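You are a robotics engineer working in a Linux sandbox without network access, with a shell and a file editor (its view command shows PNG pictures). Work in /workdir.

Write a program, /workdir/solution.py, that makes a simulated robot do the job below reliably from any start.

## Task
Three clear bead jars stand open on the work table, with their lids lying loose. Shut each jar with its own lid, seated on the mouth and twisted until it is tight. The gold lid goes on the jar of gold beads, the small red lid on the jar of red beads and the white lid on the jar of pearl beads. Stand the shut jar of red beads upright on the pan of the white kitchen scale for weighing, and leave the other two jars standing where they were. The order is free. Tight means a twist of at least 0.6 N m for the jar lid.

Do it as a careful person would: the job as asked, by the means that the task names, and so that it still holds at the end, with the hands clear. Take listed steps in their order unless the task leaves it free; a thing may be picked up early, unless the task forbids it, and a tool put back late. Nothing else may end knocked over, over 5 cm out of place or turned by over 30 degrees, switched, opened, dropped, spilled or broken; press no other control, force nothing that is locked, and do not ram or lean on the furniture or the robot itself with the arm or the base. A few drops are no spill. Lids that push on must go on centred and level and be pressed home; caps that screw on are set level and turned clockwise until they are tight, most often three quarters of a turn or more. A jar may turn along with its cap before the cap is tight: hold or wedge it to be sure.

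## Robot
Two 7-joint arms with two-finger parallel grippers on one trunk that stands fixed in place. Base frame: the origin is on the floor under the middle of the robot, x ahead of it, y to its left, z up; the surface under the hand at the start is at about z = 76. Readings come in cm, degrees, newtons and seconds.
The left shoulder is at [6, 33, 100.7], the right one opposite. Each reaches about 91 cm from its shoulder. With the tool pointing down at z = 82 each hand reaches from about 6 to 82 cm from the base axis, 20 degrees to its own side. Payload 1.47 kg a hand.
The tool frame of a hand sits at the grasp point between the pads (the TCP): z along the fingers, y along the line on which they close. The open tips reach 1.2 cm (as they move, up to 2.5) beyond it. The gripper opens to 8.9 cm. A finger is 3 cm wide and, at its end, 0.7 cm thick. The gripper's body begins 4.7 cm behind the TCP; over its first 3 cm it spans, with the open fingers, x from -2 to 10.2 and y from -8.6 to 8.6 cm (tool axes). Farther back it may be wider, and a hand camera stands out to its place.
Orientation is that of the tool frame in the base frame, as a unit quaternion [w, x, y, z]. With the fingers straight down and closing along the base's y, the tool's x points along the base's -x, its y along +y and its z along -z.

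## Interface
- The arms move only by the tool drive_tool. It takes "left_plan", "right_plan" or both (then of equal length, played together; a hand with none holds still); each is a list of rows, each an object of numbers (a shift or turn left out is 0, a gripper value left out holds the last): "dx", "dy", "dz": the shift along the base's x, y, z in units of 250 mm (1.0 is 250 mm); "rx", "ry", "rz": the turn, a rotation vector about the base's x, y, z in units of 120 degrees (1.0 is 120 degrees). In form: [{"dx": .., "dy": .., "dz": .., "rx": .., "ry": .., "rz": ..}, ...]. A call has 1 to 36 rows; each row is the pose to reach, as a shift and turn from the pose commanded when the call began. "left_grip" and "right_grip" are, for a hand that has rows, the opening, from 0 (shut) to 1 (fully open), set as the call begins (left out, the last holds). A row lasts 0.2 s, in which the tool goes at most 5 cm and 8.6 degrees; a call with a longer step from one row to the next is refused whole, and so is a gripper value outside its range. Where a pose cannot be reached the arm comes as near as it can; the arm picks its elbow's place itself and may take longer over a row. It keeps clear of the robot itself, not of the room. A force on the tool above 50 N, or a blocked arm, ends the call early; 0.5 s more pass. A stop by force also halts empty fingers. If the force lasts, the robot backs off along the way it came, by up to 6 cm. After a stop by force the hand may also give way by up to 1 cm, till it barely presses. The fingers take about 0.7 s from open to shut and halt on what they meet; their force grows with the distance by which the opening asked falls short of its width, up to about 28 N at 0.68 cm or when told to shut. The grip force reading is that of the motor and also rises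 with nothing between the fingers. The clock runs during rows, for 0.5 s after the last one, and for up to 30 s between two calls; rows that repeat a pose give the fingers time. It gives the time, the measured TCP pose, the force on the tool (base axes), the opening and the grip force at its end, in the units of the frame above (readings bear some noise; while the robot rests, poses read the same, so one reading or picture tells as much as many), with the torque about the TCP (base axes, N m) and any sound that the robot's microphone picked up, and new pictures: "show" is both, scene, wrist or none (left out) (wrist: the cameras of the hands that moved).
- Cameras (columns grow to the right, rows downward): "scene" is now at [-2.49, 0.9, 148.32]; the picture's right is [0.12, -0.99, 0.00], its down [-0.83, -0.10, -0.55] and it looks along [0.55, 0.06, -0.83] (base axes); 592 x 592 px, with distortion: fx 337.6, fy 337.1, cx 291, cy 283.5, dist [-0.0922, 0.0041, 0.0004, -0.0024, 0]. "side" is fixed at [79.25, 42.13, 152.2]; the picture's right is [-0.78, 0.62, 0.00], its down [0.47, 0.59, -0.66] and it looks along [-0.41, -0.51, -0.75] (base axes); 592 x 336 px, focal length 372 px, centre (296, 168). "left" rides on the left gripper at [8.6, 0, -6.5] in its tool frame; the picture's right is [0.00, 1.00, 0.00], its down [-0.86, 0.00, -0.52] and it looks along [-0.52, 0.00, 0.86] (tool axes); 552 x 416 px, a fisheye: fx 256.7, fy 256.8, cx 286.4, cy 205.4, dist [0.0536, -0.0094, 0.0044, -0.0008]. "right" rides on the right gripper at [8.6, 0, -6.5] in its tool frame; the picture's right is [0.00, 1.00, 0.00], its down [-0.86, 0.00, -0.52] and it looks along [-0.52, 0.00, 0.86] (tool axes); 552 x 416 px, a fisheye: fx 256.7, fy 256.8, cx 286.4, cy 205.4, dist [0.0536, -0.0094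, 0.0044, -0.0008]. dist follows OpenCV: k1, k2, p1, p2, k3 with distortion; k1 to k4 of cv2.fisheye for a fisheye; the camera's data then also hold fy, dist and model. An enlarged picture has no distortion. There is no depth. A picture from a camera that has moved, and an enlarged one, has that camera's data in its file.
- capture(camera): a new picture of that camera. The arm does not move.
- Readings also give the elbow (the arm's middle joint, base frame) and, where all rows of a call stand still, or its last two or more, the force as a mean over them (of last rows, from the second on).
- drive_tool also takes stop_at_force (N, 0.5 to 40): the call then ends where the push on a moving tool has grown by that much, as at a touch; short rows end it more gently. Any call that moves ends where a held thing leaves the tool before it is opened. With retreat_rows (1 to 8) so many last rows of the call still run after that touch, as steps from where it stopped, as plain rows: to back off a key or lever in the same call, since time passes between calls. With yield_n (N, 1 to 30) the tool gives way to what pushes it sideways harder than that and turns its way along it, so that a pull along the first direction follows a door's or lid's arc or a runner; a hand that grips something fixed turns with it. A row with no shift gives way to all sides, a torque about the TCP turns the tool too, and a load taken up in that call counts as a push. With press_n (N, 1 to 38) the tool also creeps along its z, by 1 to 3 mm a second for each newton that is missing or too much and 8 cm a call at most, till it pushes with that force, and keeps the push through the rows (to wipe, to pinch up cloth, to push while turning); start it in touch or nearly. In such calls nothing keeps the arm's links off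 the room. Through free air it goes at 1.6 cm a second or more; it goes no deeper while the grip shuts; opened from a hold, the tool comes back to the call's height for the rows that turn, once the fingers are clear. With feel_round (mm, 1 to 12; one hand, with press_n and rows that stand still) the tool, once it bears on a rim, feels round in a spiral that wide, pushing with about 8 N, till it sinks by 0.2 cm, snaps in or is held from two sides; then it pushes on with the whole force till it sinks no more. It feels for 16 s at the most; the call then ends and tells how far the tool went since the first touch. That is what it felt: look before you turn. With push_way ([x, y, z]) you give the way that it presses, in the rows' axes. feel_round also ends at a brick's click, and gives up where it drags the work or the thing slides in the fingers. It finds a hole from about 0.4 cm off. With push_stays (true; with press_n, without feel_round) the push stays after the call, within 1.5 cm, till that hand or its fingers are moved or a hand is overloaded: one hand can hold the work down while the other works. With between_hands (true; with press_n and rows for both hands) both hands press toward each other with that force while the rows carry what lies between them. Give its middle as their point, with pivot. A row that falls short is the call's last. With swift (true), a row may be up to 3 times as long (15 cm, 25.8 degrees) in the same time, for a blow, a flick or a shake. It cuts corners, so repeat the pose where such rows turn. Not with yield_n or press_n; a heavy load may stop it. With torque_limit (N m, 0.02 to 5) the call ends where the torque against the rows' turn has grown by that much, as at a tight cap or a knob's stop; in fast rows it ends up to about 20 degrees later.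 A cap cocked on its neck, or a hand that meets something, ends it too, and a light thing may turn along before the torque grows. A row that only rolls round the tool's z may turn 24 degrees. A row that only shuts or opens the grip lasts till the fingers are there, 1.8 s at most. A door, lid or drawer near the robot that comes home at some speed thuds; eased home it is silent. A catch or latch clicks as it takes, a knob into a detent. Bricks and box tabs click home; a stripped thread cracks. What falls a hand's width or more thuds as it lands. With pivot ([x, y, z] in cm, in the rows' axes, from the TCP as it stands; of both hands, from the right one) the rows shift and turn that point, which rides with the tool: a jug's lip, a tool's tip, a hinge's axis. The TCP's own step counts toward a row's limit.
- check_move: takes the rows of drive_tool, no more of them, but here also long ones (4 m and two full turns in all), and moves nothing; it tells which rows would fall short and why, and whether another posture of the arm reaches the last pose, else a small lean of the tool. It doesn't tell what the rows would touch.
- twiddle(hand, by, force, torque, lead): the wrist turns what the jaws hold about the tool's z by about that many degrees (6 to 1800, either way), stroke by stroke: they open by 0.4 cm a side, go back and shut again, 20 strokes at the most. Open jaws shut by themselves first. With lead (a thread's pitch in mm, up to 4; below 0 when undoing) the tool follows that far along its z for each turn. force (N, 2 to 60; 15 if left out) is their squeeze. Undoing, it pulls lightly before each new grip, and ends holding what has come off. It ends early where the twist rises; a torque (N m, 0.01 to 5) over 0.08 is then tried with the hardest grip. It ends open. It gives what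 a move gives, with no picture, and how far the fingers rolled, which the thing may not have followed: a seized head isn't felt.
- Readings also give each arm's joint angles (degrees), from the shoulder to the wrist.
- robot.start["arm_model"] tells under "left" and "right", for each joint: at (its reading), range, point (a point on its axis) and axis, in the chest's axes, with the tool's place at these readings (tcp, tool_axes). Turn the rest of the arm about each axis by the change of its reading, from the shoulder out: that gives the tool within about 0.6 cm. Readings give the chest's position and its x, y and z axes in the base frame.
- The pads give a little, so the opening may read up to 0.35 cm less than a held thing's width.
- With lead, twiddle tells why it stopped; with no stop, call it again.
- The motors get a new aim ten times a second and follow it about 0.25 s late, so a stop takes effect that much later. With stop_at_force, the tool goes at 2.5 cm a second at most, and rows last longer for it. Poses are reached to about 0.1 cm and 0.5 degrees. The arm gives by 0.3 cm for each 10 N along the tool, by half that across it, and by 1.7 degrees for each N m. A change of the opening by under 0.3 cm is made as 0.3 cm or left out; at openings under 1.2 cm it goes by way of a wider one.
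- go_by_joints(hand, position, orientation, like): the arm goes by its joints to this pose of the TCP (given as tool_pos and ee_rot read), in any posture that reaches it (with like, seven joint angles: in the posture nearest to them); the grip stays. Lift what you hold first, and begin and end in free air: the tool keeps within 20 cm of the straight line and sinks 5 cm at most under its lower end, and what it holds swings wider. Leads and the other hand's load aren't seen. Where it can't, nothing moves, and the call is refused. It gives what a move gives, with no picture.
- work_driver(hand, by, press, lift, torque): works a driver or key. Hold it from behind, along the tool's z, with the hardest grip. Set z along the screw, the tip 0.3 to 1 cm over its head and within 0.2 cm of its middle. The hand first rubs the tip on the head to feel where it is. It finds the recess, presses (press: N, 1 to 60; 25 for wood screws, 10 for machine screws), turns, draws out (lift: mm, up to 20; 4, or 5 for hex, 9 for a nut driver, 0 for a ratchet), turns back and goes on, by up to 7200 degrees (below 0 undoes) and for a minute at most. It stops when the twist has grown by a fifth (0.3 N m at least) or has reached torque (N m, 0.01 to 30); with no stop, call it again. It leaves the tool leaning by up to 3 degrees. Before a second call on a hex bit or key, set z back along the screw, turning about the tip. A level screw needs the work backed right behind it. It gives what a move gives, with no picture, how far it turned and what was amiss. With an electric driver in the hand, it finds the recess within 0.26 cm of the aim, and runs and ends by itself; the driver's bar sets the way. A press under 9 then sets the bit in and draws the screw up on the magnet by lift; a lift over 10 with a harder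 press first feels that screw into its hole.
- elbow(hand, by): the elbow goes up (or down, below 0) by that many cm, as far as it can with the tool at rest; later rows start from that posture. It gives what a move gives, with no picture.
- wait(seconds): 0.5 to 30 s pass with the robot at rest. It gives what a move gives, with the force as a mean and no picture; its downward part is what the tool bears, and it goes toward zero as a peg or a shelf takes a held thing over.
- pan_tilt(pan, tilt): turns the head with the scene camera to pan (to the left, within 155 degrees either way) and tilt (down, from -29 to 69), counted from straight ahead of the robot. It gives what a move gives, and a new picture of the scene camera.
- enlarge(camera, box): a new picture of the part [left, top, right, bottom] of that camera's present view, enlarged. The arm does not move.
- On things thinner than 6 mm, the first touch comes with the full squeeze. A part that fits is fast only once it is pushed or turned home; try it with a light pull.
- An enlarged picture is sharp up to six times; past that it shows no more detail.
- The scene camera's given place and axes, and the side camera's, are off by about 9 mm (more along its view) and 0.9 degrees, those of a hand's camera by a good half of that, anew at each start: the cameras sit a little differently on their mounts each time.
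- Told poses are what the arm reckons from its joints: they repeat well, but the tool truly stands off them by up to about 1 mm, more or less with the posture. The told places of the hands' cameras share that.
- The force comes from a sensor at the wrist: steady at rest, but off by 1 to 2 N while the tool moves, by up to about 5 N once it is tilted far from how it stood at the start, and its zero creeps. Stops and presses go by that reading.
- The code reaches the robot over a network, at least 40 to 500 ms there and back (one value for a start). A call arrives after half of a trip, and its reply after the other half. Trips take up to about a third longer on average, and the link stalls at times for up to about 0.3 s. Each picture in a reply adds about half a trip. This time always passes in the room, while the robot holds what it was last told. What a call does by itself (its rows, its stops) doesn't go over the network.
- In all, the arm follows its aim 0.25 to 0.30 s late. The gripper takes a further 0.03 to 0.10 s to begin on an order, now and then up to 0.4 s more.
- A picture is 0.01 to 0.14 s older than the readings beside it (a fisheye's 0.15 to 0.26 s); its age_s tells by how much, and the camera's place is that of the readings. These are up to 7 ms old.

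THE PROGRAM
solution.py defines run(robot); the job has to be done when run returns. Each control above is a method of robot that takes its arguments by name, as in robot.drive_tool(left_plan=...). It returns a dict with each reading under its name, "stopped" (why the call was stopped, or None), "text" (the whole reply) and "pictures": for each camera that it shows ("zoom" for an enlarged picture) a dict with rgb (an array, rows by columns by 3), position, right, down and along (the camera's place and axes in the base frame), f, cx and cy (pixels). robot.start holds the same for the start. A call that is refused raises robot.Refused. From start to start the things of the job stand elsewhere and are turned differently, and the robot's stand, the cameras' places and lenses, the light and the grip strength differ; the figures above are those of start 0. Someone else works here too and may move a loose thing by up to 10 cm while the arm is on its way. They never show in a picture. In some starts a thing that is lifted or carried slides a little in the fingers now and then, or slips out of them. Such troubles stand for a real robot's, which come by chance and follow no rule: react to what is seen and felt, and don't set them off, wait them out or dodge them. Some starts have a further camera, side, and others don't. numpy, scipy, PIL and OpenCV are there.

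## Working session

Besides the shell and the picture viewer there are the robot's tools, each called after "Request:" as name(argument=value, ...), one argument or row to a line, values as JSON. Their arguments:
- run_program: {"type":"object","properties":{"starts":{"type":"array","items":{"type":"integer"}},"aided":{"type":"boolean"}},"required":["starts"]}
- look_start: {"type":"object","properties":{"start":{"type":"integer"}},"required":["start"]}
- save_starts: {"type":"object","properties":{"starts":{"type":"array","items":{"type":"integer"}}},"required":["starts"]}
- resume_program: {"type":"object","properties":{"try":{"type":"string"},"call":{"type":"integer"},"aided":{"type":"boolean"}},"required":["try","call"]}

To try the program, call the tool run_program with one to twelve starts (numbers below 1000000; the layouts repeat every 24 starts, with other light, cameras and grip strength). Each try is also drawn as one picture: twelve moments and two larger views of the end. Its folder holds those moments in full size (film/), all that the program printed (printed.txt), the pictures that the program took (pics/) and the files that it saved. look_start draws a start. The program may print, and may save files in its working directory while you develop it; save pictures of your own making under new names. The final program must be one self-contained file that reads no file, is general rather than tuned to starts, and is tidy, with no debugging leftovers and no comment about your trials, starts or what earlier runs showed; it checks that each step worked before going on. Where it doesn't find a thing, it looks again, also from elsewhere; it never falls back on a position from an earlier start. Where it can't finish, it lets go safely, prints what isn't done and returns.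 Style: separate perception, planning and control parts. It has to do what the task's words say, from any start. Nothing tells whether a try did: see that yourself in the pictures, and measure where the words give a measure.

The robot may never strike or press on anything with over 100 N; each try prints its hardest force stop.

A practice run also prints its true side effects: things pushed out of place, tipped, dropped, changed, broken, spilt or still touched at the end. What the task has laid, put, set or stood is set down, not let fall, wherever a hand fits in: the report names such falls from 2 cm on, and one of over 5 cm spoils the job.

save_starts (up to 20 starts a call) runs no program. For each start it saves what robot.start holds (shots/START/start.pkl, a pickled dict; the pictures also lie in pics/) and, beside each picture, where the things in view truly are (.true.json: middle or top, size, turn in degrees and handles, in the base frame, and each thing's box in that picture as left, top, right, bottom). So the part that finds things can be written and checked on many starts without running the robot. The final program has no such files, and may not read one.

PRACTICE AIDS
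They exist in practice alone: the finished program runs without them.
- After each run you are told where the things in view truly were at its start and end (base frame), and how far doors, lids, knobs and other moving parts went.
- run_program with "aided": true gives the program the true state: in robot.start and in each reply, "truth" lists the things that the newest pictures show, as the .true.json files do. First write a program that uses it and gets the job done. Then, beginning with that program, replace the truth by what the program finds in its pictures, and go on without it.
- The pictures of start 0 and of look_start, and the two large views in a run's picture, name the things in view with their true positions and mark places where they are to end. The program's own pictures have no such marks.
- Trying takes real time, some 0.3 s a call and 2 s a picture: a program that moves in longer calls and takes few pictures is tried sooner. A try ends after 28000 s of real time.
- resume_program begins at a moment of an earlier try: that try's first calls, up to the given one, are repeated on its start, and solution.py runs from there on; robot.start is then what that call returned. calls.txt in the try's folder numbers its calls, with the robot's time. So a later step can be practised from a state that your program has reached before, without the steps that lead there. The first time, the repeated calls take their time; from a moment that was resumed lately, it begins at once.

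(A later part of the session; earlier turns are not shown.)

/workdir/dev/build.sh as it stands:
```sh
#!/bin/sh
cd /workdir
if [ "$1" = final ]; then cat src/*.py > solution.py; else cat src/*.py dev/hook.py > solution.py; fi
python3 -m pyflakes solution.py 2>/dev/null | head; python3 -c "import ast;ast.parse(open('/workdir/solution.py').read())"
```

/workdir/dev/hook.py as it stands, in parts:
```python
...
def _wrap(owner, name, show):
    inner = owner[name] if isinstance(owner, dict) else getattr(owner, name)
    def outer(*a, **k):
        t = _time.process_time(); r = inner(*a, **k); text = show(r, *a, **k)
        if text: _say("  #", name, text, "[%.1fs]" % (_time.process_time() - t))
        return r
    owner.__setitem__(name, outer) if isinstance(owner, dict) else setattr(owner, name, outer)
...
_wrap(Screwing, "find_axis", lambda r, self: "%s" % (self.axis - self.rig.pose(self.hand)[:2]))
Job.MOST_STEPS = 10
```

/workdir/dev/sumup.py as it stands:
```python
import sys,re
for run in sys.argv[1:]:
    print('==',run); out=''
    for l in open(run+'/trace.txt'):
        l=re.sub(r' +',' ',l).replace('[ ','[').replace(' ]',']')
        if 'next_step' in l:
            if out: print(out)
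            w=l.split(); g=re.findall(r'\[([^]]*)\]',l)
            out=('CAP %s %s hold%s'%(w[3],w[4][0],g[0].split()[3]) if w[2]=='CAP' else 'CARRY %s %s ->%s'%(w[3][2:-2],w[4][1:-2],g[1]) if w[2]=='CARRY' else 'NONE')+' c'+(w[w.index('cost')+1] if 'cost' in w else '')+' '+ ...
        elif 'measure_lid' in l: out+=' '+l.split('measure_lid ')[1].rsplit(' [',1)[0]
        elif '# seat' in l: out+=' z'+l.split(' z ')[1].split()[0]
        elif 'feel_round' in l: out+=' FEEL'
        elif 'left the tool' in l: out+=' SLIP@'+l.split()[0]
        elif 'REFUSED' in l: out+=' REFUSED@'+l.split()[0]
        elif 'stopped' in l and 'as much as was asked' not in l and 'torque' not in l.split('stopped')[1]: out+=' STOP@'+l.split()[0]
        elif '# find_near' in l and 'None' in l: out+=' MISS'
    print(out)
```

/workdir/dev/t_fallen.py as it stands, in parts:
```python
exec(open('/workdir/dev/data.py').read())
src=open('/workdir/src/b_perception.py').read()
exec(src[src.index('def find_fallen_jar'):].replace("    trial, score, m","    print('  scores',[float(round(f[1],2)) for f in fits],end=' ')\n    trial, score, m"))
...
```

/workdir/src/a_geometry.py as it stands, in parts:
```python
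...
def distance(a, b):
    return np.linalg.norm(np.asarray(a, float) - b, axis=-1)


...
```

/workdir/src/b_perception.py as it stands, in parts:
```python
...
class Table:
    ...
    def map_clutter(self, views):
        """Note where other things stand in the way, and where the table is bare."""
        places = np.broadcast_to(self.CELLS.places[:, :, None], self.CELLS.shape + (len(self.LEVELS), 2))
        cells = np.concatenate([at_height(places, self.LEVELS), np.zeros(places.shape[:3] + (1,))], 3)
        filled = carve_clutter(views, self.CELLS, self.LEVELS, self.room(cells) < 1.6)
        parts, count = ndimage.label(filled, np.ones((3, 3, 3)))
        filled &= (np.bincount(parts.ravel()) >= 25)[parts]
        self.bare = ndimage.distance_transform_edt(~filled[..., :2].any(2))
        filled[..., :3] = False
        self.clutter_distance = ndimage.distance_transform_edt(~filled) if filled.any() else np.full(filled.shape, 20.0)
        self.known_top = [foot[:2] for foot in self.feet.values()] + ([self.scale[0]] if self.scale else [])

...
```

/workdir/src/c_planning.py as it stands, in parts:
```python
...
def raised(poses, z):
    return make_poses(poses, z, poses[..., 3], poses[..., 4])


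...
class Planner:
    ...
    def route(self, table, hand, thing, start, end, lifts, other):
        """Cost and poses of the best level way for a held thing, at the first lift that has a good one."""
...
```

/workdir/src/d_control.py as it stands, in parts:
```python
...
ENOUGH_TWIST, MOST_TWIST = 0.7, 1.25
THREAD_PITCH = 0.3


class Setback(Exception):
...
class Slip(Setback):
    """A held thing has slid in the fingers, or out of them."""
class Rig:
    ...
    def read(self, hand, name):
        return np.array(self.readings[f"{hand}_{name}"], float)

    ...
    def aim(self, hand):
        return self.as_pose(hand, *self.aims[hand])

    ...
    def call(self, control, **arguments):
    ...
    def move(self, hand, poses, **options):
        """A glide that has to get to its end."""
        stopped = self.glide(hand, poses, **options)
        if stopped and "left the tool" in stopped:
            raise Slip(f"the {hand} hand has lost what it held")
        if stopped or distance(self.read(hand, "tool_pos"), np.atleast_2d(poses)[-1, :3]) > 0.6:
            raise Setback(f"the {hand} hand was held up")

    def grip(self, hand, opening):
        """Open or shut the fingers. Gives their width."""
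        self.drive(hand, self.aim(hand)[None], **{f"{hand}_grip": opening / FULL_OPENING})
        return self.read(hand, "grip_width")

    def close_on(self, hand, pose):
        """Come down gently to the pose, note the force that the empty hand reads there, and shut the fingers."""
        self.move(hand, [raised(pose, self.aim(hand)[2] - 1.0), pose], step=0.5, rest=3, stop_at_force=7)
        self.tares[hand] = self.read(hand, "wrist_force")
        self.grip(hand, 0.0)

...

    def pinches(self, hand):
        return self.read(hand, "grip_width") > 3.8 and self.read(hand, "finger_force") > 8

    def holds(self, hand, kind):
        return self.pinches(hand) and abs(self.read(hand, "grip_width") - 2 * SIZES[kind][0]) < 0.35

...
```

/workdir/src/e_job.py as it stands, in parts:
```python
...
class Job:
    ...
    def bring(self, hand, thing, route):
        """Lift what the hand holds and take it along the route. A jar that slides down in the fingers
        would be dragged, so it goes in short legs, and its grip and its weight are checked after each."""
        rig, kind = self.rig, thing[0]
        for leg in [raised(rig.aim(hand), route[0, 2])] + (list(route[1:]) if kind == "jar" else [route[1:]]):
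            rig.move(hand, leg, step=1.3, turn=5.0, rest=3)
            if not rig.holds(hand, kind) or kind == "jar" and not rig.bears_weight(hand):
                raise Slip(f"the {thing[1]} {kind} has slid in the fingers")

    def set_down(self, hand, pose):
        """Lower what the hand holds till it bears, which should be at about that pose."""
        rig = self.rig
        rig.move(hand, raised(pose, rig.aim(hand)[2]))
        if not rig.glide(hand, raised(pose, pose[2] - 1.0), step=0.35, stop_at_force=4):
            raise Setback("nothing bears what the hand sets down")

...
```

```bash
cd /workdir; python3 - <<'EOF'
import re
p='src/d_control.py'; s=open(p).read()
old=s[s.index('    def close_on(self'):s.index('    def pinches(self')]
new='''    def steady_force(self, hand):
        self.call("wait", seconds=0.6)
        return self.read(hand, "mean force")

    def close_on(self, hand, pose):
        """Come down gently to the pose, note the force that the empty hand reads there, and shut the fingers."""
        self.move(hand, [raised(pose, self.aim(hand)[2] - 1.0), pose], step=0.5, rest=1, stop_at_force=7)
        self.tares[hand] = self.steady_force(hand)
        self.grip(hand, 0.0)

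    def free_weight(self, hand):
        """The weight that hangs from the hand; none if something pushes it from the side."""
        load = self.steady_force(hand) - self.tares[hand]
        return -load[2] if distance(load[:2], 0) < 1.8 else 0.0

'''
s=s.replace(old,new)
s=s.replace("THREAD_PITCH = 0.3\n","THREAD_PITCH = 0.3\nLEAST_JAR_WEIGHT = 0.6\n")
open(p,'w').write(s)
p='src/e_job.py'; s=open(p).read()
old=s[s.index('        rig, kind = self.rig, thing[0]\n        for leg'):s.index('    def set_down(self')]
new='''        rig, kind, weights = self.rig, thing[0], [LEAST_JAR_WEIGHT]
        for leg in [raised(rig.aim(hand), route[0, 2])] + (list(route[1:]) if kind == "jar" else [route[1:]]):
            rig.move(hand, leg, step=1.3, turn=5.0, rest=1)
            if kind == "jar":
                weights.append(rig.free_weight(hand))
            if not rig.holds(hand, kind) or weights[-1] < max(weights) / 2:
                raise Slip(f"the {thing[1]} {kind} has slid in the fingers")

'''
s=s.replace(old,new)
open(p,'w').write(s)
p='dev/hook.py'; s=open(p).read()
s=s.replace("Job.MOST_STEPS = 10","_wrap(Rig, 'free_weight', lambda r, *a: '%.2f' % r)\nJob.MOST_STEPS = 16")
open(p,'w').write(s)
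EOF
dev/build.sh; grep -c DONE /tmp/t_plan.out; grep -v "^    " /tmp/t_plan.out | tr '\n' ' '
```

```text
16
0 DONE  1 DONE  2 DONE  3 DONE  4 DONE  5 DONE  7 DONE  8 DONE  9 DONE  10 DONE  11 DONE  13 DONE  16 DONE  19 DONE  20 DONE  22 DONE  
```

Request:
run_program(
  starts=[113],
)

```text
start 113: the program ran to its end; ended at 677 s after 361 calls; force stops 0; side effects: none; picture: runs/030_start113/film.png
truly, at the start (base frame, cm): gold bead jar middle [67.6, 15.8, 80.4], turned 155.0 degrees; red bead jar middle [70.2, -12.5, 80.4], turned -63.0 degrees; pearl bead jar middle [60.8, -7.7, 80.4], turned -79.0 degrees; kitchen scale pan top [50.8, -37.0, 77.8], turned -90.0 degrees; jar lid middle [46.0, 4.0, 76.6], turned -90.0 degrees; jar lid middle [57.0, 16.0, 76.6], turned -90.0 degrees; kitchen scale middle [49.0, -37.0, 76.9], turned -90.0 degrees; kitchen scale tare button middle [42.3, -41.2, 77.9], slid to -0.0 (shut 0.0, open 0.2); jar lid middle [67.0, -31.0, 76.6], turned -90.0 degrees; teal floss middle [71.1, 27.0, 76.1]; teal floss reel middle [69.0, 35.5, 78.6], turned -90.0 degrees; tassel floss middle [74.7, -19.7, 76.3]; tassel floss middle [75.0, -20.0, 76.3]; tassel floss middle [75.2, -20.3, 76.3]; tassel floss middle [75.7, -20.6, 76.2]
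truly, at the end (base frame, cm): gold bead jar middle [67.2, 15.9, 80.4], turned 143.0 degrees; red bead jar middle [50.8, -36.6, 82.2], turned -63.0 degrees; pearl bead jar middle [60.8, -7.7, 80.4], turned -79.0 degrees; kitchen scale pan top [50.8, -37.0, 77.8], turned -90.0 degrees; jar lid middle [50.8, -36.6, 86.3], turned 29.0 degrees; kitchen scale tare button middle [42.3, -41.2, 77.9], slid to -0.0 (shut 0.0, open 0.2); kitchen scale middle [49.0, -37.0, 76.9], turned -90.0 degrees; beading thread middle [66.1, -52.5, 76.0]; threaded needle middle [66.5, -40.0, 76.0], turned -82.0 degrees; teal floss reel middle [69.0, 35.5, 78.6], turned -90.0 degrees; pencil middle [67.5, -63.0, 76.4], turned -84.0 degrees
truly, parts that move: kitchen scale tare button slides from 0 (shut) to 2 (open) mm: -0 at the start, -0 to -0 on the way, -0 at the end; upper front lock turns from 0 (shut) to 80 (open) degrees: -0 at the start, -0 to -0 on the way, -0 at the end; lower front lock turns from 0 (shut) to 80 (open) degrees: -0 at the start, -0 to -0 on the way, -0 at the end; front leg section slides from 0 (shut) to 150 (open) mm: -0 at the start, -0 to -0 on the way, -0 at the end; front leg foot section slides from 0 (shut) to 150 (open) mm: -0 at the start, -0 to -0 on the way, -0 at the end; front tripod leg turns from -1 (shut) to 16 (open) degrees: -0 at the start, -0 to -0 on the way, -0 at the end; front leg brace turns from -2 (shut) to 60 (open) degrees: 0 at the start, 0 to 0 on the way, 0 at the end; winder spindle turns from 0 (shut) to 360 (open) degrees: 0 at the start, 0 to 0 on the way, 0 at the end
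The white lid is on: turned 272 degrees, to 0.81 N m.
The red lid is on: turned 272 degrees, to 0.74 N m.
The gold lid is on: turned 293 degrees, to 1.13 N m.
All three jars are shut, and the red one is on the scale.
```

```bash
cd /workdir; python3 dev/sumup.py runs/030_start113; grep free_weight runs/030_start113/trace.txt | awk '{printf "%s ", $3}'; echo; cat dev/tight.py | head -20; python3 dev/tight.py runs/030_start113; head -20 dev/t_plan.py
```

```text
== runs/030_start113
CAP white l hold70. c1.8 [1.2s] [-0.01 -0.1 10.78] [-0. -0.01 9.4] z86.73 [0.01 0.01 9.07]
CARRY jar red ->66. -22. 76. c1.0 [7.6s]
CAP red r hold-10. c1.8 [0.8s] [0.05 -0.01 10.84] [-0.06 0.01 9.51] z86.74 [-0.06 0.01 9.21]
CARRY jar red ->50.8 -36.6 77.8 c1.2 [0.9s]
CARRY lid gold ->60. 8. 76. c0.2 [5.8s]
CAP gold l hold-20. c3.8 [0.6s] [0.08 -0.02 10.78] [-0.02 0.01 9.46] z86.77 [-0.43 0.19 9.14]
NONE c [0.0s]
0.92 1.17 1.07 1.11 1.16 1.14 1.39 0.80 0.85 0.95 0.75 1.07 0.82 0.92 1.08 0.86 1.04 0.85 0.87 0.83 0.99 
import sys,re,numpy as np
# the tightening steps of each capping: heading:twist, holder's force
def vec(t): return np.array([float(x) for x in t.replace(',',' ').split()])
for run in sys.argv[1:]:
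    L=open(run+'/trace.txt').read().split('\n'); out=None
    for i,l in enumerate(L):
        if '# seat' in l:
            tcp=vec(re.search(r'\[([^]]*)\]',l).group(1)); cap=[x for x in L[i-4:i] if 'capture' in x][-1]
            lids=[vec(t) for t in re.findall(r"\('jar', ([^)]*)\)",cap)]; lids=[t for t in lids if np.hypot(*(t[:2]-tcp))<2]
            out='%s %s tcp-true %s foot-true %s:'%(run[-7:],l.split()[2][0],*([(tcp-lids[0][:2]).round(2),(foot[:2]-lids[0][:2]).round(2)] if lids else ['?','?'])); on=False
        elif "# find_near ('jar'" in l and 'None' not in l: foot=vec(re.search(r'\) \[([^]]*)\]',l).group(1))
        elif out and ' drive ' in l:
            p=vec(re.search(r'\} \[([^]]*)\]',l).group(1)); T=vec(re.search(r' T \[([^]]*)\]',l).group(1)); F=vec(re.search(r' F \[([^]]*)\]',l).group(1))
            if 'torque_limit' in l and 'stopped' in l: on=True; out+=' bind %.2f |'%T[2]
            elif on and '{}' in l and float(re.search(r' w (\S+)',l).group(1))<5: out+=' %.0f:%.2f'%(p[3],T[2])+('(F%.0f)'%np.linalg.norm(F) if np.linalg.norm(F)>6 else '')
            elif on and '_grip' in l and ': 0.0' in l: out+=' /%sN'%re.search(r' w \S+ (\S+)',l).group(1)
        elif out and 'go_by' in l: print(out); out=None
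tart113 w tcp-true ? foot-true ?: bind -0.32 | /27.4N 97:0.36 96:0.37 94:0.41 93:0.43 91:0.46 90:0.47 88:0.47 87:0.47 86:0.47 84:0.80
tart113 r tcp-true ? foot-true ?: bind -0.25 | /27.9N 17:0.37 16:0.40 14:0.44 13:0.47 11:0.51 10:0.54 8:0.58 7:0.59 5:0.59 4:0.60 3:0.61 1:0.74
tart113 g tcp-true ? foot-true ?: bind -0.41 | /27.8N 8:0.50(F8) 7:0.54(F7) 5:0.60(F8) 4:0.66(F9) 2:0.72(F7) 1:0.77(F8) -1:0.83(F8) -2:0.89(F9) -4:0.87(F9) -5:0.81(F8) -7:0.84(F7) -8:0.84(F7) -10:0.81(F7) -11:0.84(F7) -13:0.84(F7) -14:0.72(F8) -16:0.66(F7) -17:0.65(F8) -19:0.71(F9) -20:0.83(F9) -21:0.91(F9) -23:0.96(F9) -24:1.00(F9) -26:1.03(F9) -27:1.08(F9) -29:1.11(F9) -30:1.12(F9) -32:1.12(F9) -33:1.12(F9)
exec(open('/workdir/dev/data.py').read())
CAL=pickle.load(open('/tmp/cal.pkl','rb'))
def true_clutter(o):
    B=[]
    for t in np.linspace(0,1,25): B.append([*(np.array([82.3,13,76.5])*(1-t)+t*np.array([94,13,108])),1.2])
    for a in np.arange(0,360,20): B.append([*(np.array([85,1.5])+5*unit(a)),80,0.7])
    B+=[[73,-37,78,1.6],[73,-37,79.5,1],[69,45.5,79.5,1.8],[87,33,79,1.8]]
    return np.array(B)+[o[0],o[1],0,0]
def simulate(s,table,P,o):
    C=true_clutter(o); out=[]
    for step in range(14):
        t=time.time(); p=P.next_step(table)
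        if p is None: break
        if isinstance(p,Carry):
            poses=np.r_[[p.grip],p.route]; B=P.arms[p.hand].spheres(P.postures(p.hand,poses)[0],7.3)
            q=P.postures(p.hand,poses)[0]
            out.append('carry %s%s %s h%.0f p%.0f ->%s c%.1f n%d lift%.1f q6min%.0f clut%.1f [%.0fs]'%(p.thing[0][0],p.thing[1][0],p.hand[0],p.grip[3],p.grip[4],p.goal[:2].round(),p.cost,len(p.route),p.route[0,2]-p.grip[2],q[:,5].min(),gap_between(B,np.r_[np.zeros((12,4)),C]).min(),time.time()-t))
            if p.thing[0]=='jar' and p.thing[1]!='red':
                if p.thing[1] in table.shut: table.homes.pop(p.thing[1])
                else: table.homes.setdefault(p.thing[1],table.feet[p.thing])
```

```bash
cd /workdir; python3 - <<'EOF'
p='src/e_job.py'; s=open(p).read()
old=s[s.index('            if kind == "jar":\n                weights.append'):s.index('                raise Slip(f"the {thing[1]} {kind} has slid')]
new='''            firm = rig.holds(hand, kind)
            if firm and kind == "jar":
                weights.append(rig.free_weight(hand))
                firm = weights[-1] > np.median(weights[:-1]) / 2
            if not firm:
'''
s=s.replace(old,new); open(p,'w').write(s)
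p='src/b_perception.py'; s=open(p).read()
s=s.replace("parts, count = ndimage.label(filled","parts, _ = ndimage.label(filled"); open(p,'w').write(s)
EOF
dev/build.sh final; grep -n "def bring" -A14 solution.py; grep -n "open(\|truth\|pickle" solution.py; python3 - <<'EOF'
import ast,re
src=open('/workdir/solution.py').read(); tree=ast.parse(src)
names=[n.name for n in ast.walk(tree) if isinstance(n,(ast.FunctionDef,ast.ClassDef))]
for n in tree.body:
    if isinstance(n,ast.Assign):
        names+=[t.id for t in ast.walk(n) if isinstance(t,ast.Name) and isinstance(t.ctx,ast.Store)]
print('unused',[n for n in names if len(re.findall(r'\b%s\b'%n,src))<2])
for f in ast.walk(tree):
    if isinstance(f,ast.FunctionDef):
        st={t.id for t in ast.walk(f) if isinstance(t,ast.Name) and isinstance(t.ctx,ast.Store)}|{a.arg for a in f.args.args}
        ld={t.id for t in ast.walk(f) if isinstance(t,ast.Name) and isinstance(t.ctx,ast.Load)}
        if st-ld-{'_','self'}: print(f.name,st-ld-{'_','self'})
print(max(map(len,src.split('\n'))), sum(len(l)>120 for l in src.split('\n')))
EOF
```

```text
1411:    def bring(self, hand, thing, route):
1412-        """Lift what the hand holds and take it along the route. A jar that slides down in the fingers
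1413-        would be dragged, so it goes in short legs, and its grip and its weight are checked after each."""
1414-        rig, kind, weights = self.rig, thing[0], [LEAST_JAR_WEIGHT]
1415-        for leg in [raised(rig.aim(hand), route[0, 2])] + (list(route[1:]) if kind == "jar" else [route[1:]]):
1416-            rig.move(hand, leg, step=1.3, turn=5.0, rest=1)
1417-            firm = rig.holds(hand, kind)
1418-            if firm and kind == "jar":
1419-                weights.append(rig.free_weight(hand))
1420-                firm = weights[-1] > np.median(weights[:-1]) / 2
1421-            if not firm:
1422-                raise Slip(f"the {thing[1]} {kind} has slid in the fingers")
1423-
1424-    def set_down(self, hand, pose):
1425-        """Lower what the hand holds till it bears, which should be at about that pose."""
unused ['run']
126 9
```

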